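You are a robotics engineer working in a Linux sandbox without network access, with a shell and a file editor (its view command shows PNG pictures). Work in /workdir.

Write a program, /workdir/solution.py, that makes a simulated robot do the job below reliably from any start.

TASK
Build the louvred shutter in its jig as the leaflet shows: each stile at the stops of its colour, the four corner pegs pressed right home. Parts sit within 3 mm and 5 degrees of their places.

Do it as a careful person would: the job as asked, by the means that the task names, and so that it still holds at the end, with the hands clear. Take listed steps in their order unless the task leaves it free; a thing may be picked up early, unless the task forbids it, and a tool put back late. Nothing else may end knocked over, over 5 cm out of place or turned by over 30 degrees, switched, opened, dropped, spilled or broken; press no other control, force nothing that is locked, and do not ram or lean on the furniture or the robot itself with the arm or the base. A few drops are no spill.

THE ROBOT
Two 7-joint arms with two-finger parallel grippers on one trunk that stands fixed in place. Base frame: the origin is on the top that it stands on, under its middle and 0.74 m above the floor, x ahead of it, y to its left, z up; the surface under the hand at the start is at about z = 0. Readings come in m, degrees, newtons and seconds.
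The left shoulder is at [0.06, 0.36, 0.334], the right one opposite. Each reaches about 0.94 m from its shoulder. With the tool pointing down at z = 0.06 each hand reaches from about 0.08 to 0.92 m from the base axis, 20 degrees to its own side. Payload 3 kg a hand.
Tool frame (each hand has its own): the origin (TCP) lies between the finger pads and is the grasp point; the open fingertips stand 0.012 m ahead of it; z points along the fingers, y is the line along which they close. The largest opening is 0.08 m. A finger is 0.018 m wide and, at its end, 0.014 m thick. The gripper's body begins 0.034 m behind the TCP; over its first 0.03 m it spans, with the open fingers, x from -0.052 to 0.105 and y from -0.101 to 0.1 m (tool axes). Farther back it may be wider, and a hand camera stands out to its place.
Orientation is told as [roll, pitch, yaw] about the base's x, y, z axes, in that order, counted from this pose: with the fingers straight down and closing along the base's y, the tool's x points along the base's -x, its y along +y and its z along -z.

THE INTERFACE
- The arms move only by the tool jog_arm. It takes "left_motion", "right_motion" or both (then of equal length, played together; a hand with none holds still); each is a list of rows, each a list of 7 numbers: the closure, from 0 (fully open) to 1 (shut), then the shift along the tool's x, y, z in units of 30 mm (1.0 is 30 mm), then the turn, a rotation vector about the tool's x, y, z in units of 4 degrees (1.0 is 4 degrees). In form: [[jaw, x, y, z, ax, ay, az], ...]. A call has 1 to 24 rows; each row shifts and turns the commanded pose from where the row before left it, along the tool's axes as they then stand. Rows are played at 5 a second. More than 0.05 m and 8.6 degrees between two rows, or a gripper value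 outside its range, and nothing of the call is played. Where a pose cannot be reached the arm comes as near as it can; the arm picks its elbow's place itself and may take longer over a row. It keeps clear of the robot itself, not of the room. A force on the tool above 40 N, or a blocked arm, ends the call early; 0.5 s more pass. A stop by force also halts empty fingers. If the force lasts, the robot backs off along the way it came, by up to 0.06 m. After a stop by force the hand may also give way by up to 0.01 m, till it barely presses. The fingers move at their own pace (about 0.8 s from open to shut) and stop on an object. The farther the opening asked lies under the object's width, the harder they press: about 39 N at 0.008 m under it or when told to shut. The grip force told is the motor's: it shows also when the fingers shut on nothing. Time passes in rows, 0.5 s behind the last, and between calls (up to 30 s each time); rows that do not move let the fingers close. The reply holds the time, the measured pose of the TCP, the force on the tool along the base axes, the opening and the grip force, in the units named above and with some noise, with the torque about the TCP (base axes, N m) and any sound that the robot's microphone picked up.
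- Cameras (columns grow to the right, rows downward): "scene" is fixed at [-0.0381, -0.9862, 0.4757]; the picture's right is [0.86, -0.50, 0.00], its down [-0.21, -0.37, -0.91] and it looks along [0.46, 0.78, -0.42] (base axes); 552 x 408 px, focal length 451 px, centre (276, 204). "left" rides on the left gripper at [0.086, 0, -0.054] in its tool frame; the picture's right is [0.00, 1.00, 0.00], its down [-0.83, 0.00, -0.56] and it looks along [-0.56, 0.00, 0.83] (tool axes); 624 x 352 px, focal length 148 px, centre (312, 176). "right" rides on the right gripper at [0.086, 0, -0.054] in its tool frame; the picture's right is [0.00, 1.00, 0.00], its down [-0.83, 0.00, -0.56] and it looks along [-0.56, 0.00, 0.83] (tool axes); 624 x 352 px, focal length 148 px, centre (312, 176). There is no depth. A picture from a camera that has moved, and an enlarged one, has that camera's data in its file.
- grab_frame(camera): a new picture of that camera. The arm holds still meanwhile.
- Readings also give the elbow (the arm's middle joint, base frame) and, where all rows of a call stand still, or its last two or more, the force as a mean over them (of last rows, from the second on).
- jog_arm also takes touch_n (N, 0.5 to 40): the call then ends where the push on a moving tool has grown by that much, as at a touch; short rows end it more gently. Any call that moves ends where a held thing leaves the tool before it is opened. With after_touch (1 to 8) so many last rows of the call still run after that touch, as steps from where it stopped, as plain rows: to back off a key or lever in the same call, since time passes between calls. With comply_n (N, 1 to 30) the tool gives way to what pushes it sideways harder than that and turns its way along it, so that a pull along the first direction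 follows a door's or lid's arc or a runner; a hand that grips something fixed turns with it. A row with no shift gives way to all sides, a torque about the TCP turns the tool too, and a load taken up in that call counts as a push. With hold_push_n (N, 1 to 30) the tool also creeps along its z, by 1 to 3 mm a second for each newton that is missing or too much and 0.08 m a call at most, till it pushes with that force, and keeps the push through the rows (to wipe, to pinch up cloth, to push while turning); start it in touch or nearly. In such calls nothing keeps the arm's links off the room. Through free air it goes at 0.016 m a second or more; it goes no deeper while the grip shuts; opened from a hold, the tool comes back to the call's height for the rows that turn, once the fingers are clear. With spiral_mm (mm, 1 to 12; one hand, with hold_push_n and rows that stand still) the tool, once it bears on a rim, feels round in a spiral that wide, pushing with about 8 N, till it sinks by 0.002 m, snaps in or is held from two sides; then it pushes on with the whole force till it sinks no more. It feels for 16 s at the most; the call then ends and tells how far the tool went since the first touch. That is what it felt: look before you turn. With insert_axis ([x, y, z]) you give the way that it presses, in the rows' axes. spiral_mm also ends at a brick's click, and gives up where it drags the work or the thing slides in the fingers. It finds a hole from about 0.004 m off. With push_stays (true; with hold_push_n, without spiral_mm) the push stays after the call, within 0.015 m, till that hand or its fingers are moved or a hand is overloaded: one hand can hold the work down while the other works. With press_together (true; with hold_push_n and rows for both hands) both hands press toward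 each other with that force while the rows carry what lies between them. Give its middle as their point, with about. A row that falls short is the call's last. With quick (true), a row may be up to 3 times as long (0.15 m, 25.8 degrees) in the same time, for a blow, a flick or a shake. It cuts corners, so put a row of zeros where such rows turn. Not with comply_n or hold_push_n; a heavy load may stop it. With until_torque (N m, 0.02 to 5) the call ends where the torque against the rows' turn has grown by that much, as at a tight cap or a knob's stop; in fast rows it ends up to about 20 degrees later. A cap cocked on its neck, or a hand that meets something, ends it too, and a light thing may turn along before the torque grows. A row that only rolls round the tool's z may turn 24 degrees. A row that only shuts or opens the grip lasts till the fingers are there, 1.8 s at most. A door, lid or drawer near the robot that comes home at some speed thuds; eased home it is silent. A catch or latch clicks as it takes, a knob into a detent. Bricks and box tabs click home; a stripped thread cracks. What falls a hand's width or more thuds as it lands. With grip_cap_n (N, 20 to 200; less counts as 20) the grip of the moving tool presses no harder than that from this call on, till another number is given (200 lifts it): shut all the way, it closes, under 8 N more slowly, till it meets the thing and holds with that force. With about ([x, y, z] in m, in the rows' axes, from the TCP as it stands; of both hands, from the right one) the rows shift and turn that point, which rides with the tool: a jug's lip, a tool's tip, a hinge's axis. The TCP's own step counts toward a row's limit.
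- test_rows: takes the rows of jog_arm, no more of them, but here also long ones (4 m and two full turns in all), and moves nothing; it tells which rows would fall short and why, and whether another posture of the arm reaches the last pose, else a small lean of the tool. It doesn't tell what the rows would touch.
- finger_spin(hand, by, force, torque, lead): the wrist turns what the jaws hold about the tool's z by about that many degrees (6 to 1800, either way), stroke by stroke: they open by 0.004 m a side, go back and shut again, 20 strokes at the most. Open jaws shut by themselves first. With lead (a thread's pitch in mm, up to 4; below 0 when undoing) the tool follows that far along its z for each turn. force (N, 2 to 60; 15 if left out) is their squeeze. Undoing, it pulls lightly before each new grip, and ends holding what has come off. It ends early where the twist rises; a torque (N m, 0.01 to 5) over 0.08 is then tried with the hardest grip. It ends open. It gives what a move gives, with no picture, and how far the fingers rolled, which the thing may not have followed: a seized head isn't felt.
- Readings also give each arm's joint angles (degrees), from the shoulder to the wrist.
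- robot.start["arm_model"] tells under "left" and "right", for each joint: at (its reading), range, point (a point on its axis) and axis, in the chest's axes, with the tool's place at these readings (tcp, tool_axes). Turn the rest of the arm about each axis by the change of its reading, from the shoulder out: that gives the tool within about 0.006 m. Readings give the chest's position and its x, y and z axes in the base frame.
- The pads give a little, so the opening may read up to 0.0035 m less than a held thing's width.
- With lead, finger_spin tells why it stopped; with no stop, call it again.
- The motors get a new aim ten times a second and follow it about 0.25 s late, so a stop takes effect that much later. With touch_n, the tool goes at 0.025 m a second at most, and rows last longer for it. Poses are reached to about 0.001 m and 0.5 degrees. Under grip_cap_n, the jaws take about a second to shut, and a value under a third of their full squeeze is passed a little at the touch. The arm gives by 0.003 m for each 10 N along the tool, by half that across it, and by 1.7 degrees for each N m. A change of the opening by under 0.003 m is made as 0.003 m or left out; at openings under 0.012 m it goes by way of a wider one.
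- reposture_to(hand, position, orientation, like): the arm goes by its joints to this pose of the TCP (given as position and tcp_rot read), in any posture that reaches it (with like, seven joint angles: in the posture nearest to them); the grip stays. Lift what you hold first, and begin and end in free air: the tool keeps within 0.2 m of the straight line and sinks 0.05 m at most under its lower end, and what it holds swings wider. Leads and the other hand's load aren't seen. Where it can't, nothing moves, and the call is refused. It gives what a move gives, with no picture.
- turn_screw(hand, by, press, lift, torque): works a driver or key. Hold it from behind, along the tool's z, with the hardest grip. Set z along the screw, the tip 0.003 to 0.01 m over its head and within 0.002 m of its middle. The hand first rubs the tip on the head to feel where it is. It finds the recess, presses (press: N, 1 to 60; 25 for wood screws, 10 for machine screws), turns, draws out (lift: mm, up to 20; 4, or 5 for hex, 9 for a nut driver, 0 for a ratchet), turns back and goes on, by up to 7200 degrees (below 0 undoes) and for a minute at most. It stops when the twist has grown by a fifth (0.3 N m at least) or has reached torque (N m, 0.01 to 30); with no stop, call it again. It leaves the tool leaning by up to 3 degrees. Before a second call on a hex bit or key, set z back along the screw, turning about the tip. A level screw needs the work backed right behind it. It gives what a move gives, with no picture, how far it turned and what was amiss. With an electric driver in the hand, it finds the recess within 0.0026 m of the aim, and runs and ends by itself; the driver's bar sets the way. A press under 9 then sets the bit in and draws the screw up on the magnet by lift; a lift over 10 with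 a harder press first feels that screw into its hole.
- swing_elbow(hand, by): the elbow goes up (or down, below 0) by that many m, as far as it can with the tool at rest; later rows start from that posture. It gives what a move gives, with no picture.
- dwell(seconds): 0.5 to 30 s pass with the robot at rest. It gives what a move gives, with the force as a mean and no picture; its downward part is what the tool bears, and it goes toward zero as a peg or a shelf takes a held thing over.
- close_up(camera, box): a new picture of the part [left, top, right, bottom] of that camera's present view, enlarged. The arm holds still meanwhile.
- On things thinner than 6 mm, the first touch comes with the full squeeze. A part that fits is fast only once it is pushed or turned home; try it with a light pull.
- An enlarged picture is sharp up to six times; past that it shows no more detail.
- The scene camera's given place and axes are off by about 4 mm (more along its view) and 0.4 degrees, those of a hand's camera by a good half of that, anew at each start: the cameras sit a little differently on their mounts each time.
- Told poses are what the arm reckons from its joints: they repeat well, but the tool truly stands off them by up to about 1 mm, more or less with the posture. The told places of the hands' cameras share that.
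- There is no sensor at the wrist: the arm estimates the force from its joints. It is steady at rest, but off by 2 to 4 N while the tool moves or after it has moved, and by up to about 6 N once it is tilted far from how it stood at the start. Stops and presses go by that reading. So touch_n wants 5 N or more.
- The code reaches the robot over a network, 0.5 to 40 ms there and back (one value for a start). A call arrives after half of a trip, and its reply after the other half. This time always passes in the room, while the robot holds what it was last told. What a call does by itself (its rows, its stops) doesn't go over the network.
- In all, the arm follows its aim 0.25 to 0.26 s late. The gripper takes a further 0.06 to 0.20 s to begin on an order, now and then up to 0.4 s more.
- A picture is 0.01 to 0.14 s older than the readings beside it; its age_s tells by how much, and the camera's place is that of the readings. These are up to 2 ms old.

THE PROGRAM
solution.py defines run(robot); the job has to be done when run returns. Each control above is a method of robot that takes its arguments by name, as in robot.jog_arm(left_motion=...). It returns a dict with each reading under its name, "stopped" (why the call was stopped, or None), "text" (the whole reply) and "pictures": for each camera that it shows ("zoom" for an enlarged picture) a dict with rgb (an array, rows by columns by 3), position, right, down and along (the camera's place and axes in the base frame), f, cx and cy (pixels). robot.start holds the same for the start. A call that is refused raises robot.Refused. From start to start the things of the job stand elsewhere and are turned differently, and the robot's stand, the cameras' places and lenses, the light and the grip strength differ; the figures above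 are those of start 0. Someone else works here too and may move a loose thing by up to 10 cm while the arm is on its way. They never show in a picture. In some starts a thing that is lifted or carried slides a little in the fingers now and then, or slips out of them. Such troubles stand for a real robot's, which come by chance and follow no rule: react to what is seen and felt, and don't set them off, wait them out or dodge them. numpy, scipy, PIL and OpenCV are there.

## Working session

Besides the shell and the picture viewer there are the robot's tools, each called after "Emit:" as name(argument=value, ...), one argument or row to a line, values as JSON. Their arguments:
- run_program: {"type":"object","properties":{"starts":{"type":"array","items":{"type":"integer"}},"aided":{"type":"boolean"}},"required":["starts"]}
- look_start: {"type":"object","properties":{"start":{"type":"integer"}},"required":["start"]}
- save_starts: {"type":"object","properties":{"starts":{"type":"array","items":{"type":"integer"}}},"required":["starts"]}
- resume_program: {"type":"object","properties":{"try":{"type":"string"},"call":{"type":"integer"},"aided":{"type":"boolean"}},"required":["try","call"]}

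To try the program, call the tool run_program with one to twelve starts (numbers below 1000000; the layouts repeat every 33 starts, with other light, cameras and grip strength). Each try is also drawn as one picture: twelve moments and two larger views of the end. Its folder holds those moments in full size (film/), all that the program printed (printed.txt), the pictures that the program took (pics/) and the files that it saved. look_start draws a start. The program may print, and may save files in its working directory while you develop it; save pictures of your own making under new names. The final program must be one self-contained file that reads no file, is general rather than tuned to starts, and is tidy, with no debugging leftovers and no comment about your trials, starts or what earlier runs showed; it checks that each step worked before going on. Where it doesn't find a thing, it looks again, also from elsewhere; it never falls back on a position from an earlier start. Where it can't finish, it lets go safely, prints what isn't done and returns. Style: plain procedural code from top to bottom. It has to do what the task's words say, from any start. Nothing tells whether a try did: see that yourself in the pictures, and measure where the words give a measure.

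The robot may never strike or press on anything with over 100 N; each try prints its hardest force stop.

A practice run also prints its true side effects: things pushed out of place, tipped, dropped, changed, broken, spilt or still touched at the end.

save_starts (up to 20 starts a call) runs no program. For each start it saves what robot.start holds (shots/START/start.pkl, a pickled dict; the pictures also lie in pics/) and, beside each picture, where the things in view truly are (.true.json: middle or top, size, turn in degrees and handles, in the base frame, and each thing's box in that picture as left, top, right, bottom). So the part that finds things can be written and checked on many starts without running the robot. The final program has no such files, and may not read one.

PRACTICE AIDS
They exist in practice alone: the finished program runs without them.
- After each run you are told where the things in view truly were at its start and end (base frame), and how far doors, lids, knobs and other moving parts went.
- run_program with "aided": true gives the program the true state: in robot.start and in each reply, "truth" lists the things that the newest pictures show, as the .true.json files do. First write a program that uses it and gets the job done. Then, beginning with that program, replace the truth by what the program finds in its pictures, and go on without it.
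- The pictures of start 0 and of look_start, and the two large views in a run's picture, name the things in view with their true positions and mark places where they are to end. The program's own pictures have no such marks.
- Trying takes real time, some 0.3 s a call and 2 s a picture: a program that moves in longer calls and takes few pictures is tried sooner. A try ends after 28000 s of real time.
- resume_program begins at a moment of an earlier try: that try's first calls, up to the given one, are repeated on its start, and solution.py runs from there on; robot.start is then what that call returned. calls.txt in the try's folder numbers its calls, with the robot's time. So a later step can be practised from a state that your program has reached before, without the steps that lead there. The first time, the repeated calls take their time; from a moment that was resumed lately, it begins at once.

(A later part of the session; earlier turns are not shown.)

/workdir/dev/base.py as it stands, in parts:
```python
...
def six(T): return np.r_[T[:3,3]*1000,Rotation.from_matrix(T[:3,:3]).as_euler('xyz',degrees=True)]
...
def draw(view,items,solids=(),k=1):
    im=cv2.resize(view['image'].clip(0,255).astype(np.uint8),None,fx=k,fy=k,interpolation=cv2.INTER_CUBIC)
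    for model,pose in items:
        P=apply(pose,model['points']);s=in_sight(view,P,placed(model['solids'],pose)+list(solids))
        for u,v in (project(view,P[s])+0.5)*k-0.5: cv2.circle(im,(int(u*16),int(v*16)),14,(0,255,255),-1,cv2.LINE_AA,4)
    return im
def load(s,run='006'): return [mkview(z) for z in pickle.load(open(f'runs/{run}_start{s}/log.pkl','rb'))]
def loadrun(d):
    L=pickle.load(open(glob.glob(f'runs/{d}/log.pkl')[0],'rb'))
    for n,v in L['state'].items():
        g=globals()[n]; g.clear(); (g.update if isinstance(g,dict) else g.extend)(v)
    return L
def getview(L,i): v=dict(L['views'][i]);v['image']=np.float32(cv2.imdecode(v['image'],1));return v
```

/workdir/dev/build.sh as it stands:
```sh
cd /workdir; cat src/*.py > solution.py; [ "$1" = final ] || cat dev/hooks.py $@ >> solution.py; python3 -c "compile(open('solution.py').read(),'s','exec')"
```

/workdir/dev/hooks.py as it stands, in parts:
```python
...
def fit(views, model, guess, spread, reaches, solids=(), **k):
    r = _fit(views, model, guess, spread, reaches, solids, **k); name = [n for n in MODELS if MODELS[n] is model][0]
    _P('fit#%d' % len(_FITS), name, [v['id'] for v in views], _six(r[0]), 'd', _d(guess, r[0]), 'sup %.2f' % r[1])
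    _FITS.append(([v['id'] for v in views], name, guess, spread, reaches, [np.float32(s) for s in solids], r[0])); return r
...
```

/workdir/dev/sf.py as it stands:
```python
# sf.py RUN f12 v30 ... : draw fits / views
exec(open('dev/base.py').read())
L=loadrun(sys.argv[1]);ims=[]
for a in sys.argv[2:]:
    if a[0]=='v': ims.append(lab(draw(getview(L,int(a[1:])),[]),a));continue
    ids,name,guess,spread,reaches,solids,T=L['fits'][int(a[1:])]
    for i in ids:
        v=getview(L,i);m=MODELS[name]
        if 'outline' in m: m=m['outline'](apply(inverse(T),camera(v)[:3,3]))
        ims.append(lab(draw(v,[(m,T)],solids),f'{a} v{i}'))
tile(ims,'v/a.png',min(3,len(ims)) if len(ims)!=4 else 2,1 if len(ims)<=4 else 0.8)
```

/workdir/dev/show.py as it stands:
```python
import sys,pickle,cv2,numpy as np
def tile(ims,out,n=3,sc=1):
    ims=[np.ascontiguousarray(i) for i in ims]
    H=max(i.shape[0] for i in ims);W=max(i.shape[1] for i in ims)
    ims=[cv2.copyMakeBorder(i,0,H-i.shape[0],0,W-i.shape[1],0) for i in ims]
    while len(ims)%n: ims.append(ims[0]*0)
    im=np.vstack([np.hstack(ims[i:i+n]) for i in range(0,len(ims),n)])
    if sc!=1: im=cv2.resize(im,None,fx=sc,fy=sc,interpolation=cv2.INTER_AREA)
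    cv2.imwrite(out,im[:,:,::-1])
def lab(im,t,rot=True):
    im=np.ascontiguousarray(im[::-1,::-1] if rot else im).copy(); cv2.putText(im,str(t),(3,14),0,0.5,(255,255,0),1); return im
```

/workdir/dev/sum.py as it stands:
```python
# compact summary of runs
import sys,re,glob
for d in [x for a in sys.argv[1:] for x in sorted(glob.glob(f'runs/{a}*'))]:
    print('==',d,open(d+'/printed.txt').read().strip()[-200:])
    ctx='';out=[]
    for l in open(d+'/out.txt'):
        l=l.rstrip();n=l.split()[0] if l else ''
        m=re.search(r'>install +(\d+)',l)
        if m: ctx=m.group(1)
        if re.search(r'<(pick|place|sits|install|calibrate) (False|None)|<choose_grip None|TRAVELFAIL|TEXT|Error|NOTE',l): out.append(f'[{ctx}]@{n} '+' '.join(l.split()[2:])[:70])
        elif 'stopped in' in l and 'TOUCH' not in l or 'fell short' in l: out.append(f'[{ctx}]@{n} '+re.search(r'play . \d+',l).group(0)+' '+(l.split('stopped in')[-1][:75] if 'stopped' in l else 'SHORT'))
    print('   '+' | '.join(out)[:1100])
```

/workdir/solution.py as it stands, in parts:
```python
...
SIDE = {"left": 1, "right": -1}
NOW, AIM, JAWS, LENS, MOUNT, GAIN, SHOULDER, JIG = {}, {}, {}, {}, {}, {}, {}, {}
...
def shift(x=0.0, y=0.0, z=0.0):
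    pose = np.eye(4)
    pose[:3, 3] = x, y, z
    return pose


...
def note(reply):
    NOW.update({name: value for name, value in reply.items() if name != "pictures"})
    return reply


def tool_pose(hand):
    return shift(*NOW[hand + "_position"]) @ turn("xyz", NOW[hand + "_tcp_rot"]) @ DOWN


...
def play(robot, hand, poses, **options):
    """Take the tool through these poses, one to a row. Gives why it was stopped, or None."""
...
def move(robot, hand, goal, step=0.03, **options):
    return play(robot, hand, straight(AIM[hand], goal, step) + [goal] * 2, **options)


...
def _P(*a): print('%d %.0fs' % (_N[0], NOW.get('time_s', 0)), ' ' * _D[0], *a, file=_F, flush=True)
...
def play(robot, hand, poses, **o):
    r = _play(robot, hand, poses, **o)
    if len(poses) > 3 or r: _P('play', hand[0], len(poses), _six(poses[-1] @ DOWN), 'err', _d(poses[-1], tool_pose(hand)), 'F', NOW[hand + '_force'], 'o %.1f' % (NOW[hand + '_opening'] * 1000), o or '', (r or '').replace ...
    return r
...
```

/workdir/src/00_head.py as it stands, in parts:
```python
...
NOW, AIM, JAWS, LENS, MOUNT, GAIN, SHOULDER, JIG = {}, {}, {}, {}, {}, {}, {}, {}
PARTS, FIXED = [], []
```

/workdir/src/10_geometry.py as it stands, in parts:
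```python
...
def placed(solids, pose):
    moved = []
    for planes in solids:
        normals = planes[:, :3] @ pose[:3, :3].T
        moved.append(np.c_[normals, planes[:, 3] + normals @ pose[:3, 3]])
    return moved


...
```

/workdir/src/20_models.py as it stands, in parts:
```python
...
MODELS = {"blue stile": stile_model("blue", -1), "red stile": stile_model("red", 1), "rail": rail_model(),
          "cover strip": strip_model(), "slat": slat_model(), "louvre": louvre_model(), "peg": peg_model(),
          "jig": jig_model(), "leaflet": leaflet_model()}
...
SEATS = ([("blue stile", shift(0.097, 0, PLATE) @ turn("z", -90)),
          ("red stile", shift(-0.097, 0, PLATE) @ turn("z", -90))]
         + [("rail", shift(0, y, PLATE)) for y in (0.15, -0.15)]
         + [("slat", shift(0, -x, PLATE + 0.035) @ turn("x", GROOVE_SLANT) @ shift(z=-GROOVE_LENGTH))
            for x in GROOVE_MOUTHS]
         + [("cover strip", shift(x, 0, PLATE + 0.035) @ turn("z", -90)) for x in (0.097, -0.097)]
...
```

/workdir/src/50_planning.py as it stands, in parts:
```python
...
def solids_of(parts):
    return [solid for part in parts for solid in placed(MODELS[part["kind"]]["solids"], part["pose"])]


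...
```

```bash
cd /workdir && python3 dev/sum.py 011; awk '/>install  8/{p=1} p' runs/011_start2/out.txt | cut -c1-170 | head -40
```

```text
== runs/011_start0 failed 13 peg
   [13]@442 <sits False | [13]@490 play r 10  row 9 (right hand): the held thing left the tool | [13]@490 <pick False | [13]@574 <place False | [13]@666 <place False | [13]@708 <pick False | [13]@737 play l 7 SHORT | [13]@737 TRAVELFAIL the arm fell short [378.0 550.4 307.6 0.0 34.0 0.0] | [13]@761 <install False
== runs/011_start2 failed 8 slat
   [3]@244 <place False | [8]@426 <sits False | [8]@512 <sits False | [8]@584 <sits False | [8]@626 <install False
392 600s  >install  8
392 600s   >choose_grip slat[289.4 -349.9 8.0 -0.0 -0.0 0.2] [0.0 -17.3 20.1 35.0 0.0 0.0]
392 600s   <choose_grip <right,[0.0 0.0 33.5 0.0 22.0 0.0],[0.0 0.0 0.0 0.0 0.0 0.0]>
392 600s   >pick  right slat[289.4 -349.9 8.0 -0.0 -0.0 0.2] [0.0 0.0 33.5 0.0 22.0 0.0]
393 604s    play r 17 [289.4 -349.9 76.5 -0.0 22.0 0.2] err (0.9 0.3 -0.7 0.2 0.0 0.0) F [-0.6, -1.0, 0.7] o 17.8   q[ 22  -5 -21 171  -2  35   3]
395 604s    fit#87 slat [394, 395] [289.3 -349.3 8.1 -0.7 0.7 0.2] d (-0.1 0.5 0.1 -0.7 0.7 0.0) sup 0.89
396 606s    play r 7 [289.6 -349.0 62.6 0.0 22.0 0.2] err (0.8 0.2 -0.1 0.2 0.0 0.0) F [-1.7, -0.9, 1.2] o 17.8 {'touch_n': 12}  
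398 608s    settled (0.0 0.1 -0.2 0.2 0.0 0.0)
399 611s    play r 9 [289.6 -349.0 41.6 0.0 22.0 0.2] err (0.0 -0.4 -0.7 0.2 0.0 0.0) F [-1.0, -0.7, 0.9] o 17.8 {'touch_n': 12}  
400 612s    play r 4 [289.6 -349.0 41.6 0.0 22.0 0.2] err (0.0 -0.4 -0.7 0.2 0.0 0.0) F [-1.0, -0.8, 0.8] o 5.0   
401 615s    play r 10 [289.6 -349.0 83.5 0.0 22.0 0.2] err (-0.1 -0.2 -1.0 0.1 0.0 0.0) F [-0.5, -0.4, -1.8] o 5.0   
401 615s   <pick True
401 615s   >place  right slat[289.3 -349.3 8.1 -0.7 0.7 0.2] [0.0 -17.3 20.1 35.0 0.0 0.0] [0.0 0.0 0.0 0.0 0.0 0.0]
402 621s    play r 24 [335.1 -24.5 97.5 22.6 20.5 8.5] err (-0.2 0.1 -0.5 -0.2 -0.0 0.2) F [-0.7, -0.3, 1.2] o 5.0   q[ 48  12  -4 144  53  40  -6]
404 621s    fit#88 slat [403, 404] [334.5 -12.8 66.5 20.7 0.9 0.8] d (-0.3 -0.1 0.2 -0.0 0.8 0.4) sup 0.70
404 621s    fit#89 slat [403, 404] [331.1 -12.8 66.5 20.7 1.1 0.9] d (0.0 -0.1 0.2 -0.0 1.0 0.5) sup 0.98
404 621s    fit#90 blue stile [403, 404] [431.7 30.3 12.2 -0.1 -0.1 -89.8] d (-0.0 0.4 0.2 0.0 -0.0 -0.0) sup 0.75
404 621s    fit#91 red stile [403, 404] [237.1 30.1 12.0 -0.1 -0.1 -89.8] d (-0.6 0.9 -0.2 -0.0 -0.0 0.0) sup 0.74
405 623s    play r 6 [337.6 -18.4 83.4 22.5 19.4 7.8] err (-0.1 0.4 -1.1 -0.1 -0.1 -0.0) F [-0.9, -1.8, 0.3] o 5.0   
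406 624s    settled (-0.2 -0.1 -0.3 -0.1 0.0 -0.0)
407 626s    play r 9 [337.6 -13.4 70.3 22.5 19.4 7.8] err (-0.2 -1.5 3.7 0.0 -0.5 -0.2) F [0.2, -1.7, 1.9] o 5.0 {'touch_n': 10} stopped in row 8 (right hand): TOUCH 
408 628s    play r 10 [337.6 -14.3 72.6 22.5 19.4 7.8] err (0.3 -0.3 1.4 0.2 -0.2 -0.1) F [-3.1, -4.9, 4.6] o 5.0   
409 630s    play r 3 [337.6 -13.4 70.3 22.5 19.4 7.8] err (0.4 -1.4 3.8 0.2 -0.2 0.1) F [-1.5, -2.4, 1.3] o 5.0 {'touch_n': 10} stopped in row 3 (right hand): TOUCH 
410 631s    play r 6 [337.5 -20.2 88.1 22.5 19.4 7.8] err (-0.2 0.1 -0.2 0.2 -0.2 -0.0) F [1.4, -0.6, -0.7] o 5.0   
412 631s    fit#92 slat [411, 412] [334.2 -8.1 56.9 21.1 -1.6 -0.4] d (-0.1 0.2 -0.5 0.0 -1.4 -0.4) sup 0.20
412 631s    fit#93 slat [411, 412] [330.6 -8.0 56.8 21.1 -1.6 -0.4] d (0.1 0.2 -0.6 0.0 -1.4 -0.4) sup 0.94
412 631s    fit#94 blue stile [411, 412] [431.7 30.2 12.2 -0.1 -0.1 -89.8] d (-0.1 0.3 0.2 0.0 -0.0 -0.0) sup 0.83
412 631s    fit#95 red stile [411, 412] [237.6 30.1 12.0 -0.1 -0.1 -89.7] d (-0.2 0.9 -0.2 -0.0 0.0 0.1) sup 0.81
417 637s    settled (0.2 0.2 -0.6 -0.0 -0.0 0.1)
418 640s    play r 9 [342.3 -13.6 70.7 22.7 20.8 8.2] err (-0.1 -0.1 0.7 0.2 -0.5 -0.1) F [-3.3, -2.5, 5.2] o 5.1 {'touch_n': 10}  
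419 641s    play r 4 [342.3 -13.6 70.7 22.7 20.8 8.2] err (0.1 -0.1 0.6 0.2 -0.5 -0.1) F [-1.6, -1.9, 1.6] o 13.1   
420 644s    play r 10 [342.3 -27.9 108.1 22.7 20.8 8.2] err (-0.6 0.2 -0.6 0.2 -0.1 -0.0) F [-1.3, 0.5, -0.2] o 13.1   
420 644s   <place True
420 644s   >sits  right slat[334.8 12.3 20.2 34.9 0.1 0.2] [0.0 -17.3 20.1 35.0 0.0 0.0]
421 646s    play r 8 [374.8 4.2 139.2 0.0 34.0 0.0] err (-0.8 -0.5 -0.3 0.2 -0.2 0.1) F [-0.3, -2.2, 0.1] o 80.0   
423 646s    fit#96 blue stile [422, 423] [432.3 30.5 12.0 -0.1 -0.1 -89.8] d (0.5 0.6 0.0 0.0 0.0 -0.0) sup 0.64
423 646s    fit#97 red stile [422, 423] [237.9 29.9 12.2 -0.1 -0.1 -89.7] d (0.2 0.7 -0.0 0.0 0.0 0.1) sup 0.83
423 646s    fit#98 louvre [422, 423] [335.2 12.0 21.5 34.9 -1.8 -1.1] d (0.0 -0.9 1.3 0.0 -1.9 -1.3) sup 0.18
424 649s    play r 11 [345.3 16.9 145.1 -0.0 22.0 50.0] err (-0.8 -0.1 -0.2 0.3 0.1 0.1) F [0.1, 0.4, -0.7] o 80.0   
426 649s    fit#99 blue stile [425, 426] [432.2 30.7 11.9 -0.0 -0.1 -89.8] d (0.4 0.8 -0.1 0.0 -0.0 0.0) sup 0.54
```

```bash
cd /workdir && python3 dev/sf.py 011_start2 f92 f98;  awk '/>install  3/{p=1} p' runs/011_start2/out.txt | cut -c1-170 | sed -n '14,22p'; awk '/>install  13/{p=1} p' runs/011_start0/out.txt | cut -c1-190 | head -42
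```

```text
207 315s    play r 30 [335.8 -120.3 107.9 -0.1 0.1 0.2] err (0.1 -0.1 0.3 0.1 0.0 0.1) F [-0.2, -0.6, -1.2] o 40.0   q[ 39  -1   2 162   0  19  40]
209 315s    fit#50 rail [208, 209] [335.9 -120.3 68.2 -0.0 0.3 0.5] d (0.4 0.1 -0.3 -0.0 0.2 0.2) sup 1.00
210 317s    play r 6 [335.2 -120.9 93.2 -0.1 -0.2 -0.0] err (0.5 0.0 0.4 0.1 0.3 -0.1) F [0.7, -0.6, -0.8] o 40.0   
212 319s    settled (0.3 -0.1 0.2 -0.0 -0.1 -0.1)
213 321s    play r 18 [335.1 -121.0 51.2 -0.1 -0.2 -0.0] err (-1.0 0.4 28.6 0.2 -0.2 0.0) F [-2.5, -0.7, -2.8] o 40.0 {'touch_n': 10} stopped in row 8 (right hand): TOUCH
214 324s    play r 10 [335.2 -120.9 78.3 -0.1 -0.2 -0.0] err (-0.8 0.4 0.6 -0.1 0.1 0.0) F [-8.0, 1.4, 0.9] o 40.0   
215 326s    play r 14 [335.1 -121.0 51.2 -0.1 -0.2 -0.0] err (-0.5 0.5 15.7 -0.1 0.2 0.0) F [-4.8, -0.6, 0.0] o 40.0 {'touch_n': 10} stopped in row 8 (right hand): TOUCH 
216 328s    play r 10 [335.1 -120.9 65.4 -0.1 -0.2 -0.0] err (-0.5 0.2 0.3 0.1 0.1 0.0) F [-11.8, 3.9, 2.9] o 40.0   
217 330s    play r 9 [335.1 -121.0 51.2 -0.1 -0.2 -0.0] err (-0.7 0.3 7.0 -0.0 0.1 0.0) F [-2.8, 0.9, -0.3] o 40.0 {'touch_n': 10} stopped in row 6 (right hand): TOUCH 
412 653s  >install  13
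412 653s   >choose_grip peg[351.4 -484.8 4.0 -0.0 0.0 0.0] [97.0 150.0 12.0 0.0 0.0 0.0]
412 653s   <choose_grip <right,[0.0 0.0 61.0 0.0 0.0 0.0],[0.0 0.0 0.0 0.0 0.0 90.0]>
412 653s   >pick  right peg[351.4 -484.8 4.0 -0.0 0.0 0.0] [0.0 0.0 61.0 0.0 0.0 0.0]
413 658s    play l 19 [420.0 520.0 320.0 0.0 15.0 0.0] err (1.5 -1.4 3.7 0.6 0.1 -0.1) F [2.7, -1.3, -0.4] o 79.9   q[ 28 -25 -44 136 -21  79  -5]
414 661s    play r 10 [351.4 -484.8 100.0 -0.0 0.0 0.0] err (-0.5 -0.6 -0.2 0.0 -0.2 -0.0) F [0.3, 0.6, -0.7] o 20.2   
415 661s    fit#100 peg [415] [351.9 -484.7 3.9 0.1 -0.9 -0.0] d (0.5 0.1 -0.0 0.1 -0.9 0.0) sup 0.55
415 661s    fit#101 peg [415] [351.1 -484.8 3.9 0.1 -0.6 -0.0] d (3.5 0.1 -0.0 0.1 -0.6 -0.0) sup 0.30
415 661s    fit#102 peg [415] [352.1 -484.7 4.0 0.0 0.4 0.0] d (-3.1 0.1 0.0 0.0 0.4 0.0) sup 0.20
415 661s    fit#103 peg [415] [349.6 -484.9 3.9 -0.1 -2.6 -0.0] d (5.7 -0.1 -0.0 -0.1 -2.6 -0.0) sup 0.25
415 661s    fit#104 peg [415] [353.0 -484.8 4.0 -0.1 1.8 0.0] d (-5.9 0.0 0.0 -0.1 1.8 0.0) sup 0.20
416 663s    play r 7 [351.0 -484.8 85.9 0.0 0.0 -0.0] err (-0.8 -0.5 0.4 -0.0 -0.1 0.0) F [0.4, 0.8, 0.6] o 20.2 {'touch_n': 12}  
419 666s    settled (-0.0 -0.5 -0.4 -0.0 -0.1 0.0)
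420 668s    play r 9 [351.0 -484.8 64.9 0.0 0.0 -0.0] err (-0.0 -0.4 -0.2 0.1 -0.1 0.0) F [1.2, -0.5, 0.5] o 20.2 {'touch_n': 12}  
421 670s    play r 4 [351.0 -484.8 64.9 0.0 0.0 -0.0] err (-0.0 -0.4 -0.2 0.1 -0.1 0.0) F [1.3, -0.5, 0.8] o 6.7   
422 673s    play r 10 [351.0 -484.8 111.0 0.0 0.0 -0.0] err (0.1 0.7 0.0 -0.0 -0.2 0.0) F [2.1, 2.1, -0.9] o 6.7   
422 673s   <pick True
422 673s   >place  right peg[351.9 -484.7 3.9 0.1 -0.9 -0.0] [97.0 150.0 12.0 0.0 0.0 0.0] [0.0 0.0 0.0 0.0 0.0 90.0]
424 682s    play r 43 [431.9 180.7 137.7 0.1 -0.2 90.1] err (0.4 0.7 -1.1 -0.2 0.0 -0.1) F [0.1, 1.1, 0.0] o 6.7   q[ 75  34 -21 102  16  46 -45]
425 682s    fit#105 peg [425] [432.3 182.2 75.6 0.1 -0.3 90.0] d (0.1 0.9 -0.3 0.4 0.1 -0.0) sup 1.00
425 682s    fit#106 cover strip [425] [432.1 31.2 47.5 0.0 0.1 -89.9] d (-0.0 0.3 -0.2 -0.0 -0.0 0.0) sup 1.00
426 684s    play r 6 [431.7 180.5 122.8 -0.0 0.2 90.1] err (0.1 0.6 -0.4 0.2 0.1 -0.1) F [0.6, 1.1, 1.4] o 6.7   
430 689s    settled (0.2 -0.4 -0.4 0.0 -0.2 0.2)
431 693s    play r 19 [431.8 180.6 77.8 -0.0 0.2 90.1] err (-0.3 0.4 3.9 0.1 -0.2 0.2) F [-1.5, 0.9, 7.3] o 6.7 {'touch_n': 10}  
432 695s    play r 4 [431.8 180.6 77.8 -0.0 0.2 90.1] err (-0.3 0.4 3.9 0.0 -0.2 0.2) F [-0.4, 1.8, 0.3] o 13.7   
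433 697s    play r 9 [431.7 180.6 117.8 -0.0 0.2 90.1] err (-0.0 0.1 -0.0 0.0 -0.2 0.2) F [0.8, 2.7, 1.1] o 13.7   
433 697s   <place True
433 697s   >press_peg  right [97.0 150.0 12.0 0.0 0.0 0.0]
434 700s    play r 9 [431.8 180.8 126.0 0.0 0.0 55.5] err (-0.1 0.6 -0.5 0.0 0.0 0.1) F [0.6, -0.2, -1.0] o 0.0   
435 701s    play r 6 [431.8 180.8 111.0 0.0 0.0 55.5] err (-0.3 0.7 0.0 0.0 0.0 0.2) F [-0.3, -1.2, 0.2] o 0.0   
436 702s    settled (0.7 0.1 0.1 0.0 0.0 0.2)
437 707s    play r 24 [431.8 180.8 72.0 0.0 0.0 55.5] err (1.1 -0.0 19.0 0.0 0.0 0.2) F [0.1, 1.5, 1.2] o 0.0 {'touch_n': 32} stopped in row 21 (right hand): TOUCH 
438 709s    play r 9 [431.8 180.8 126.0 0.0 0.0 55.5] err (-0.8 0.1 -0.3 -0.1 0.1 -0.3) F [2.0, 1.4, 0.6] o 0.0   
438 709s   <press_peg None
438 709s   >sits  right peg[431.9 180.9 13.0 0.1 -0.0 0.1] [97.0 150.0 12.0 0.0 0.0 0.0]
439 712s    play r 12 [412.4 181.1 155.0 0.0 4.0 0.0] err (-0.8 0.3 -0.3 0.0 0.0 -0.5) F [-1.7, -0.3, 0.0] o 79.7   
440 712s    fit#107 cover strip [440] [432.1 31.2 47.4 0.0 0.1 -89.9] d (0.0 0.4 -0.3 -0.0 0.0 -0.0) sup 0.93
440 712s    fit#108 peg [440] [431.8 181.6 12.0 0.1 -0.0 0.1] d (-0.2 0.3 -0.7 -0.0 -0.0 -0.0) sup 0.30
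441 715s    play r 11 [419.2 166.1 155.0 0.0 4.0 50.0] err (-1.1 0.4 -0.4 0.1 0.1 -0.3) F [0.9, 1.3, -0.1] o 79.7   
442 715s    fit#109 cover strip [442] [432.0 31.1 47.3 0.0 0.1 -89.9] d (-0.1 0.2 -0.4 -0.0 0.0 -0.0) sup 1.00
442 715s    fit#110 peg [442] [431.8 181.3 12.3 0.1 -0.0 0.1] d (-0.1 0.1 -0.3 -0.0 -0.0 -0.0) sup 0.30
442 715s   <sits False
```

View /workdir/v/a.png

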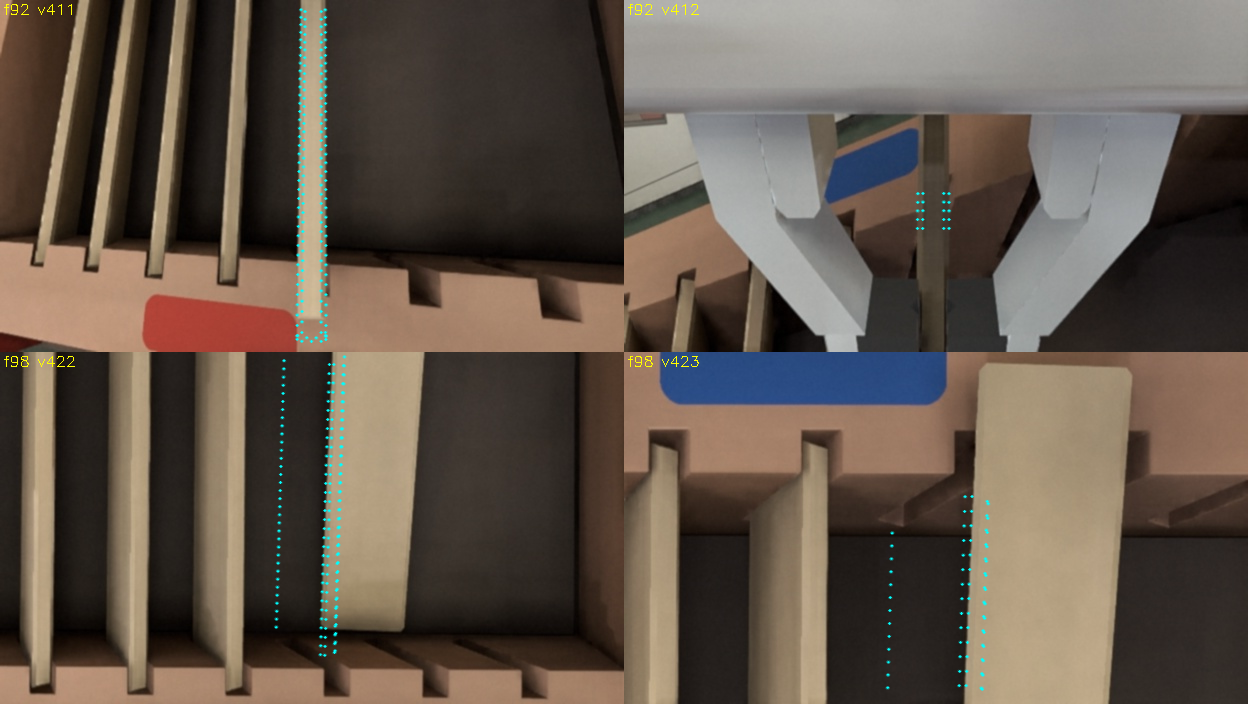

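```bash
cd /workdir && sed -n '434,439p' runs/011_start0/calls.txt | cut -c1-150; cat > dev/res.py <<'E'

# ---- resume support
def _restore(robot, d):
    L = pickle.loads(__import__('base64').b64decode(d))
    for n, v in L.items():
        g = globals()[n]; g.clear(); (g.update if isinstance(g, dict) else g.extend)(v)
    note(robot.start)
    for h in SIDE: AIM[h] = tool_pose(h); JAWS[h] = NOW[h + '_opening'] if NOW[h + '_grasp_force'] < 5 else 0.0
def _truth(robot, word):
    r = robot.grab_frame(camera='scene')
    _P('TRUTH', [(t['name'], t.get('middle')) if isinstance(t, dict) and 'name' in t else t for t in r.get('truth', []) if word in str(t)])
E
cat > dev/mkres.sh <<'E'
# mkres.sh RUN exp.py : solution.py = src + hooks + state of RUN + experiment (defines _run)
cd /workdir; python3 - "$1" > dev/_state.py <<'P'
import pickle,base64,sys
print('_STATE=%r'%base64.b64encode(pickle.dumps(pickle.load(open(f'runs/{sys.argv[1]}/log.pkl','rb'))['state'])))
P
sh dev/build.sh dev/res.py dev/_state.py $2
E
cat > dev/e1.py <<'E'
def _run(robot):
    _restore(robot,_STATE);h='right';JAWS[h]=0.0
    _truth(robot,'peg')
    move(robot,h,shift(z=-0.03)@AIM[h],0.002,touch_n=6)
    for i in range(14):
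        play(robot,h,[shift(z=-0.0015)@AIM[h]]*5)
        if NOW[h+'_force'][2]>35:break
    play(robot,h,[AIM[h]]*24)
    play(robot,h,[AIM[h]]*24)
    _truth(robot,'peg')
    move(robot,h,shift(z=0.03)@AIM[h],0.004)
    _truth(robot,'peg')
E
sh dev/mkres.sh 011_start0 dev/e1.py; python3 -c "
import json;d=json.load(open('shots/0/pics/000_right.true.json'));print(str(d)[:900])"
```

```text
434 699.6 s jog_arm
435 701.3 s jog_arm
436 702.4 s jog_arm
437 707.0 s jog_arm
438 709.4 s jog_arm
439 712.3 s jog_arm
{'time_s': 0.0, 'things': [{'name': 'front shutter stile', 'centre': [0.34, 0.339, 0.018], 'size': [0.34, 0.036, 0.035], 'yaw': 2.0, 'tilt': 0, 'foot_top_z': [0.0, 0.035]}, {'name': 'cover strip', 'centre': [0.372, 0.414, 0.005], 'size': [0.34, 0.036, 0.01], 'yaw': -3.0, 'tilt': 0, 'foot_top_z': [0.0, 0.01]}, {'name': 'shutter rail', 'centre': [0.575, -0.397, 0.023], 'size': [0.04, 0.23, 0.045], 'yaw': 51.0, 'tilt': 0, 'foot_top_z': [0.0, 0.045], 'box': [314, 128, 392, 200]}, {'name': 'back shutter stile', 'centre': [0.318, 0.262, 0.018], 'size': [0.34, 0.036, 0.035], 'yaw': 0.0, 'tilt': 0, 'foot_top_z': [0.0, 0.035], 'box': [614, 129, 624, 134]}, {'name': 'cover strip', 'centre': [0.403, 0.502, 0.005], 'size': [0.34, 0.036, 0.01], 'yaw': 5.0, 'tilt': 0, 'foot_top_z': [0.0, 0.01]}, {'name': 'shutter rail', 'centre': [0.251, -0.56, 0.023], 'size': [0.04, 0.23, 0.045], 'yaw': 94.0, 'tilt':
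```

Emit:
resume_program(
  try="011_start0",
  call=436,
  aided=true,
)

```text
start 0: the program ran to its end; ended at 740 s after 21 calls; force stops 0; side effects: none; picture: runs/012_start0/film.png
truly, at the start (base frame, m): front shutter stile middle [0.34, 0.339, 0.018], turned 2.0 degrees; cover strip middle [0.372, 0.414, 0.005], turned -3.0 degrees; shutter rail middle [0.575, -0.397, 0.023], turned 51.0 degrees; back shutter stile middle [0.318, 0.262, 0.018], turned 0.0 degrees; cover strip middle [0.403, 0.502, 0.005], turned 5.0 degrees; shutter rail middle [0.251, -0.56, 0.023], turned 94.0 degrees; louvre slat middle [0.29, -0.213, 0.023], turned -90.0 degrees; louvre slat middle [0.29, -0.247, 0.023], turned -90.0 degrees; louvre slat middle [0.29, -0.281, 0.023], turned -90.0 degrees; louvre slat middle [0.29, -0.315, 0.023], turned -90.0 degrees; louvre slat middle [0.29, -0.349, 0.023], turned -90.0 degrees; louvre slat middle [0.29, -0.383, 0.023], turned -90.0 degrees; louvre slat middle [0.29, -0.417, 0.023], turned -90.0 degrees; corner peg middle [0.267, -0.485, 0.034], turned -90.0 degrees; corner peg middle [0.309, -0.485, 0.034], turned -90.0 degrees; corner peg middle [0.351, -0.485, 0.034], turned -90.0 degrees
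truly, at the end (base frame, m): front shutter stile middle [0.238, 0.03, 0.03], turned -90.0 degrees; cover strip middle [0.432, 0.03, 0.052], turned -90.0 degrees; shutter rail middle [0.335, 0.18, 0.035], turned -90.0 degrees; back shutter stile middle [0.432, 0.03, 0.03], turned -90.0 degrees; cover strip middle [0.238, 0.03, 0.052], turned -90.0 degrees; shutter rail middle [0.335, -0.12, 0.035], turned 90.0 degrees; louvre slat middle [0.335, 0.132, 0.032], turned -90.0 degrees; louvre slat middle [0.334, 0.1, 0.032], turned -90.0 degrees; louvre slat middle [0.335, 0.068, 0.032], turned -90.0 degrees; louvre slat middle [0.335, 0.036, 0.032], turned -90.0 degrees; louvre slat middle [0.335, 0.004, 0.032], turned -90.0 degrees; louvre slat middle [0.335, -0.028, 0.032], turned -90.0 degrees; louvre slat middle [0.334, -0.06, 0.032], turned -90.0 degrees; corner peg middle [0.267, -0.485, 0.034], turned -90.0 degrees; corner peg middle [0.309, -0.485, 0.034], turned -90.0 degrees; corner peg middle [0.432, 0.18, 0.045], turned -1.0 degrees
```

```bash
cd /workdir && sed -i "s/t.get('middle')/t.get('centre'), t.get('tilt')/" dev/res.py; cut -c1-150 runs/012_start0/out.txt
```

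```text
1 702s  TRUTH [('corner peg', None), ('corner peg', None), ('corner peg', None)]
2 706s  play r 19 [432.5 180.8 81.2 0.0 0.0 55.7] err (-0.1 -0.2 12.1 0.0 0.0 0.0) F [-0.1, 0.3, 1.0] o 0.0 {'touch_n': 6} stopped in row 13 (right ha
3 707s  play r 5 [432.4 180.6 91.8 0.0 0.0 55.7] err (0.1 0.2 1.4 0.0 0.0 0.0) F [-0.4, 0.0, 2.8] o 0.0   
4 709s  play r 5 [432.4 180.6 90.3 0.0 0.0 55.7] err (0.4 0.5 2.9 0.1 -0.1 -0.0) F [-0.6, -0.6, 6.7] o 0.0   
5 710s  play r 5 [432.4 180.6 88.8 0.0 0.0 55.7] err (0.6 0.4 4.3 0.2 -0.1 0.0) F [-0.2, 0.0, 8.3] o 0.0   
6 712s  play r 5 [432.4 180.6 87.3 0.0 0.0 55.7] err (0.6 0.4 5.4 0.2 -0.1 -0.1) F [-0.2, -2.3, 11.9] o 0.0   
7 713s  play r 5 [432.4 180.6 85.8 0.0 0.0 55.7] err (0.4 0.4 6.3 0.2 -0.1 -0.1) F [-1.4, -3.1, 13.0] o 0.0  the arm fell short 
8 715s  play r 5 [432.8 181.0 90.6 0.0 -0.2 55.6] err (0.0 0.0 1.3 0.0 0.0 0.0) F [-2.1, -4.3, 16.1] o 0.0   
9 716s  play r 5 [432.8 181.0 89.1 0.0 -0.2 55.6] err (0.1 0.1 2.5 0.0 0.0 0.0) F [-2.8, -5.4, 18.1] o 0.0   
10 718s  play r 5 [432.8 181.0 87.6 0.0 -0.2 55.6] err (0.2 0.1 3.4 0.0 0.0 0.0) F [-3.5, -6.2, 20.2] o 0.0   
11 719s  play r 5 [432.8 181.0 86.1 0.0 -0.2 55.6] err (0.3 0.1 4.6 0.1 0.1 0.0) F [-4.5, -7.3, 22.7] o 0.0   
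12 719s  TEXT heard: snap
12 721s  play r 5 [432.8 181.0 84.6 0.0 -0.2 55.6] err (0.4 0.0 3.2 0.0 0.0 0.0) F [-1.9, -3.5, 17.1] o 0.0   
13 722s  play r 5 [432.8 181.0 83.1 0.0 -0.2 55.6] err (0.4 0.0 4.6 0.1 0.1 0.0) F [-3.7, -6.0, 22.4] o 0.0   
14 724s  play r 5 [432.8 181.0 81.6 0.0 -0.2 55.6] err (0.4 0.1 6.1 0.1 0.1 0.0) F [-4.3, -7.0, 24.5] o 0.0  the arm fell short 
15 725s  play r 5 [433.2 181.1 86.2 0.1 -0.2 55.6] err (0.1 0.0 1.5 0.1 -0.1 -0.0) F [-5.7, -8.7, 28.6] o 0.0   
16 727s  play r 5 [433.2 181.1 84.7 0.1 -0.2 55.6] err (0.1 0.0 2.9 0.1 -0.1 -0.0) F [-6.3, -9.7, 30.8] o 0.0   
17 732s  play r 24 [433.2 181.1 84.7 0.1 -0.2 55.6] err (0.1 0.1 2.9 0.1 -0.1 -0.0) F [-6.2, -9.5, 30.8] o 0.0   q[ 78  41 -25 102  24  43 -15]
18 737s  play r 24 [433.2 181.1 84.7 0.1 -0.2 55.6] err (0.1 0.1 2.9 0.1 -0.1 -0.0) F [-6.3, -9.2, 30.6] o 0.0   q[ 78  41 -25 102  24  43 -15]
19 737s  TRUTH [('corner peg', None), ('corner peg', None), ('corner peg', None)]
20 740s  play r 12 [433.2 181.1 114.7 0.1 -0.2 55.6] err (-1.3 -1.1 -13.1 -0.2 0.0 0.1) F [-0.9, 1.2, 0.0] o 0.0  the arm fell short 
21 740s  TRUTH [('corner peg', None), ('corner peg', None), ('corner peg', None)]
21 740s  JIG left [335.2 30.0 0.1 0.1 -0.0 -0.1] [-0.4 -1.2 0.9 -0.1 -0.1 0.4]
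21 740s  JIG right [335.1 30.8 0.6 0.1 -0.0 0.1] [-0.6 1.7 1.0 0.0 0.3 -0.1]
21 740s  END cpu 0
```

```bash
cd /workdir; awk '/>install  3/{p=1} p' runs/011_start2/out.txt | cut -c1-160 | sed -n '5,8p;23,48p;62,82p' | grep -v settled; tail -3 runs/011_start2/out.txt
```

```text
198 298s    play r 23 [570.7 -347.6 74.8 -0.0 0.0 72.4] err (0.1 0.1 -0.2 0.0 0.0 -0.1) F [0.7, -0.7, 1.2] o 51.9   q[ 24  23 -20 134  18  25 -84]
200 298s    fit#49 rail [199, 200] [570.9 -347.5 -0.3 -0.0 -0.0 72.3] d (0.2 0.2 -0.1 0.0 -0.0 -0.0) sup 0.91
201 300s    play r 7 [570.9 -347.5 60.7 0.0 0.0 72.3] err (0.1 -0.1 0.1 0.0 0.1 -0.0) F [-0.3, 0.5, 1.4] o 51.9 {'touch_n': 12}  
218 333s    play r 10 [335.1 -120.9 56.7 -0.1 -0.2 -0.0] err (-0.8 0.2 1.0 0.1 -0.0 0.0) F [-13.2, 5.4, 5.5] o 40.0   
219 334s    play r 6 [335.1 -121.0 51.2 -0.1 -0.2 -0.0] err (-0.9 0.3 6.6 0.1 -0.3 0.0) F [-1.1, 0.4, -2.0] o 40.0 {'touch_n': 10} stopped in row 4 (right hand)
220 337s    play r 10 [335.2 -120.9 98.2 -0.1 -0.2 -0.0] err (0.1 0.2 -0.7 0.1 0.1 0.0) F [-1.1, 0.0, -2.9] o 40.0   
222 337s    fit#51 rail [221, 222] [336.6 -120.8 57.4 0.0 -2.1 0.2] d (1.2 -0.3 -0.1 0.0 -2.2 -0.0) sup 0.95
226 342s    play r 18 [335.5 -120.7 51.3 -0.1 2.0 -0.0] err (-0.5 0.1 26.0 0.2 -0.4 -0.0) F [0.9, -0.9, -0.8] o 40.0 {'touch_n': 10} stopped in row 9 (right han
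227 345s    play r 10 [335.5 -120.6 75.8 -0.1 2.0 -0.0] err (-1.0 0.1 0.3 -0.1 0.3 0.0) F [-6.9, 0.6, 1.6] o 40.0   
228 346s    play r 13 [335.5 -120.7 51.3 -0.1 2.0 -0.0] err (-1.0 -0.0 18.3 -0.0 -0.3 0.0) F [-3.8, 1.3, 3.0] o 40.0 {'touch_n': 10} stopped in row 6 (right han
229 349s    play r 10 [335.5 -120.7 68.1 -0.1 2.0 -0.0] err (-0.9 -0.0 1.6 0.1 0.8 -0.0) F [-11.5, -0.8, 8.6] o 40.0   
230 350s    play r 10 [335.5 -120.7 51.3 -0.1 2.0 -0.0] err (0.5 0.2 18.9 0.1 0.7 -0.0) F [-0.8, -0.3, 0.0] o 40.0 {'touch_n': 10} stopped in row 3 (right hand)
231 352s    play r 8 [335.6 -120.6 98.3 -0.1 2.0 -0.0] err (0.7 0.0 -1.4 -0.0 -0.1 -0.1) F [-0.6, -0.7, -3.0] o 40.0   
233 352s    fit#52 rail [232, 233] [342.9 -120.5 57.0 -0.2 -9.9 0.2] d (6.8 0.3 0.1 -0.1 -9.8 0.0) sup 1.00
234 354s    play r 6 [335.7 -121.0 93.7 0.0 11.9 -0.0] err (0.9 0.3 -0.8 -0.3 -0.1 0.0) F [-1.6, -1.1, -1.7] o 40.0   
239 361s    play r 18 [335.7 -121.0 51.7 0.0 11.9 -0.0] err (-0.8 0.3 26.8 0.1 -0.6 -0.1) F [-1.7, 1.1, -2.8] o 40.0 {'touch_n': 10} stopped in row 9 (right han
240 363s    play r 10 [335.7 -121.0 77.0 0.0 11.9 -0.0] err (-1.3 0.5 0.6 -0.1 0.2 -0.0) F [-6.4, 12.8, 0.9] o 40.0   
241 365s    play r 13 [335.7 -121.0 51.7 0.0 11.9 -0.0] err (-0.4 0.4 19.4 -0.1 -0.1 -0.0) F [-1.0, -0.9, -1.6] o 40.0 {'touch_n': 10} stopped in row 6 (right h
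242 368s    play r 10 [335.7 -121.0 69.6 0.0 11.9 -0.0] err (-0.6 0.4 1.3 -0.0 0.2 0.0) F [-5.6, 2.0, 4.6] o 40.0   
243 369s    play r 10 [335.7 -121.0 51.7 0.0 11.9 -0.0] err (0.0 0.4 19.9 0.1 0.3 0.0) F [-2.5, 1.9, 0.1] o 40.0 {'touch_n': 10} stopped in row 3 (right hand): 
244 371s    play r 8 [335.7 -121.0 98.7 0.0 11.9 -0.0] err (0.3 -0.5 -1.0 0.2 0.3 -0.5) F [-0.4, 3.3, -4.4] o 40.0   
244 371s   <place False
244 371s   >put_back  right rail[342.9 -120.5 57.0 -0.2 -9.9 0.2] [570.9 -347.5 -0.3 -0.0 -0.0 72.3]
246 378s    play r 29 [571.2 -347.2 90.1 0.1 11.8 72.1] err (0.6 -1.8 -1.5 -0.1 0.0 -0.1) F [-0.6, -0.1, -2.0] o 40.0   q[ 14  21 -10 131 -14  33 -56]
250 386s    play r 24 [571.2 -347.2 12.0 0.1 11.8 72.1] err (0.4 1.6 28.6 -0.3 0.0 0.3) F [-1.3, -0.7, 0.3] o 40.0 {'touch_n': 10} stopped in row 16 (right hand
250 386s   <put_back None
259 399s    play r 7 [571.2 -346.2 60.7 0.0 0.0 72.6] err (0.1 -0.5 -0.2 0.3 0.1 -0.2) F [0.2, -0.7, 0.7] o 52.0 {'touch_n': 12}  
263 405s    play r 9 [571.2 -346.2 39.7 0.0 0.0 72.6] err (-0.2 -0.3 0.5 -0.4 0.2 0.3) F [-1.1, -1.7, 1.1] o 52.0 {'touch_n': 12}  
264 406s    play r 4 [571.2 -346.2 39.7 0.0 0.0 72.6] err (-0.2 -0.3 0.6 -0.4 0.3 0.3) F [-1.6, -0.5, 0.7] o 39.8   
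265 409s    play r 11 [571.2 -346.2 90.0 0.0 0.0 72.6] err (-0.5 0.6 0.3 -0.4 0.2 0.3) F [-1.4, -0.5, -4.6] o 39.8   
265 409s   <pick True
265 409s   >place  right rail[571.2 -346.2 -0.3 0.0 -0.0 72.6] [0.0 -150.0 12.0 0.0 0.0 0.0] [0.0 0.0 0.0 0.0 0.0 0.0]
267 417s    play r 30 [335.1 -120.5 108.9 0.1 0.6 0.5] err (-1.2 -1.0 -1.0 -0.2 -0.1 0.0) F [-0.9, -1.1, -1.9] o 39.8   q[ 21  -2  20 162   2  20  39]
269 417s    fit#55 rail [268, 269] [334.1 -121.6 67.1 -0.4 0.3 0.4] d (-0.1 0.0 -0.2 -0.1 0.3 0.2) sup 0.98
270 419s    play r 6 [335.0 -120.9 94.1 0.2 0.2 0.3] err (-1.2 -0.6 -0.6 -0.3 0.3 0.2) F [-0.6, -0.3, -0.6] o 39.8   
275 426s    play r 18 [334.9 -121.0 52.1 0.2 0.2 0.3] err (-0.7 0.4 23.3 0.0 -0.6 -0.1) F [-1.2, 0.7, -1.3] o 39.8 {'touch_n': 10} stopped in row 10 (right hand
276 428s    play r 10 [334.9 -121.0 73.9 0.2 0.2 0.3] err (-0.7 0.3 1.5 0.1 -0.0 -0.1) F [-8.3, 1.0, 2.3] o 39.8   
277 430s    play r 12 [334.9 -121.0 52.1 0.2 0.2 0.3] err (-0.8 0.4 17.8 -0.1 0.1 -0.2) F [-1.4, 0.5, -0.1] o 40.0 {'touch_n': 10} stopped in row 5 (right hand)
278 432s    play r 10 [334.9 -121.0 68.4 0.2 0.2 0.3] err (-0.7 0.4 1.5 0.0 0.3 -0.1) F [-6.9, 5.0, 5.0] o 40.0   
279 433s    play r 10 [334.9 -121.0 52.1 0.2 0.2 0.3] err (0.2 0.6 18.5 0.1 0.4 0.0) F [-2.9, 1.9, -0.2] o 40.0 {'touch_n': 10} stopped in row 4 (right hand): T
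280 436s    play r 8 [335.0 -120.9 99.1 0.2 0.2 0.3] err (1.6 0.0 -1.3 0.3 0.4 -0.2) F [-0.1, 1.1, -3.5] o 40.0   
282 436s    fit#56 rail [281, 282] [342.7 -120.6 57.5 0.2 -9.3 0.1] d (6.0 -0.1 0.5 0.0 -9.7 0.0) sup 1.00
283 437s    play r 6 [335.9 -120.8 94.0 0.2 9.9 0.2] err (0.7 -1.2 -1.2 -0.1 0.3 0.4) F [-1.2, -0.1, -0.9] o 40.0   
288 444s    play r 18 [335.8 -120.9 52.0 0.2 9.9 0.2] err (-1.5 0.2 18.3 0.1 -0.4 -0.1) F [-3.5, 1.2, 1.1] o 40.0 {'touch_n': 10} stopped in row 11 (right hand)
627 1044s  JIG left [334.0 30.6 -0.1 -0.0 0.1 0.3] [-0.3 -0.1 -4.9 -0.2 0.1 -0.1]
627 1044s  JIG right [334.7 29.5 0.1 -0.1 0.1 0.2] [0.0 -1.1 0.8 -0.1 0.2 -0.5]
627 1044s  END cpu 190
```

```bash
cd /workdir && cat > dev/t3.py <<'E'
exec(open('dev/base.py').read())
L=loadrun('011_start2');ims=[]
for f in (50,51,55):
    ids,name,guess,spread,reaches,solids,T=L['fits'][f];V=[getview(L,i) for i in ids]
    P=[p for p in V[0]['parts'] if p['seat'] is not None];rail=placed(MODELS['rail']['solids'],T)
    J,s=fit(V,MODELS['jig'],JIG['right'],(0.001,0.001,0.0003,0,0,0),(0.003,0.0015,0.0007),solids_of(P)+rail)
    print(f,six(J)-six(JIG['right']),s)
    n=JIG['right']@SEATS[1][1]
    S,s=fit(V,MODELS['red stile'],n,(0.001,0.001,0.0003,0,0,0),(0.003,0.0015,0.0007),FIXED+rail);print(six(S)-six(n),s)
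    ims.append(lab(draw(V[0],[(MODELS['jig'],J),(MODELS['rail'],T)],solids_of(P)+rail),f))
tile(ims[::2],'v/a.png',2)
E
python3 dev/t3.py
```

```text
50 [-0.87  1.22 -0.02  0.   -0.   -0.  ] 0.5747126436781609
[-0.49 -0.4  -0.2   0.    0.    0.  ] 0.9583333333333334
51 [-0.67  0.34  0.    0.   -0.    0.  ] 0.5172413793103449
[-0.77 -0.34 -0.05  0.    0.   -0.  ] 0.9090909090909091
55 [-0.12  1.28 -0.01  0.   -0.   -0.  ] 0.6477272727272727
[-0.18  0.29 -0.13  0.    0.   -0.  ] 0.9166666666666666
```

View /workdir/v/a.png

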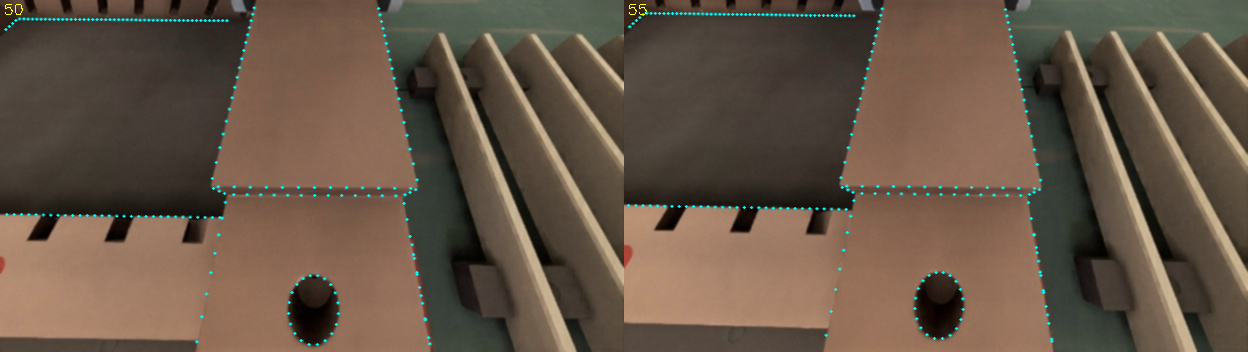

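```bash
cd /workdir && grep -B9 -E "^(574|666) .*<place" runs/011_start0/out.txt | cut -c1-170 | awk 'NR%2==1'; python3 dev/sf.py 011_start0 f100 f105 f108 v574 v666 v494
```

```text
570 928s    play r 16 [431.4 189.3 61.7 -0.1 9.9 90.1] err (-1.1 -0.0 34.9 -0.0 0.1 -0.1) F [-0.3, 1.4, 0.0] o 7.0 {'touch_n': 10} stopped in row 5 (right hand): TOUCH 
572 932s    play r 16 [431.4 189.3 61.7 -0.1 9.9 90.1] err (0.1 0.3 34.8 -0.0 0.1 -0.1) F [-1.2, 0.9, 1.0] o 7.0 {'touch_n': 10} stopped in row 5 (right hand): TOUCH 
574 933s    fit#134 peg [574] [431.6 169.1 78.2 -2.3 -3.0 90.1] d (0.2 -10.8 11.9 3.0 -1.9 0.0) sup 0.20
574 933s    fit#136 peg [574] [431.5 176.7 70.8 -1.0 0.3 90.0] d (0.1 -7.0 4.4 -0.3 -0.6 -0.0) sup 0.08
574 933s    fit#138 peg [574] [431.3 178.4 71.0 -0.4 -3.3 90.0] d (-0.2 -9.0 4.6 3.3 0.0 0.0) sup 0.15
--
663 1076s    play r 14 [430.9 183.8 75.3 -0.6 -4.8 90.0] err (0.6 0.9 22.3 0.2 -0.2 0.0) F [0.1, 1.3, 0.3] o 7.0 {'touch_n': 10} stopped in row 7 (right hand): TOUCH 
665 1081s    play r 8 [430.9 183.7 125.3 -0.6 -4.8 90.0] err (-0.2 -1.6 0.6 -0.2 0.0 0.0) F [-0.7, 1.7, -0.2] o 7.0   
666 1081s    fit#158 peg [666] [431.5 168.9 71.0 -0.8 0.2 90.1] d (0.7 -6.4 3.5 -0.1 -0.8 0.0) sup 0.21
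666 1081s    fit#160 peg [666] [432.3 168.4 69.4 -1.8 1.8 90.1] d (1.5 -3.1 1.9 -1.7 -1.8 0.0) sup 0.08
666 1081s   <place False
```

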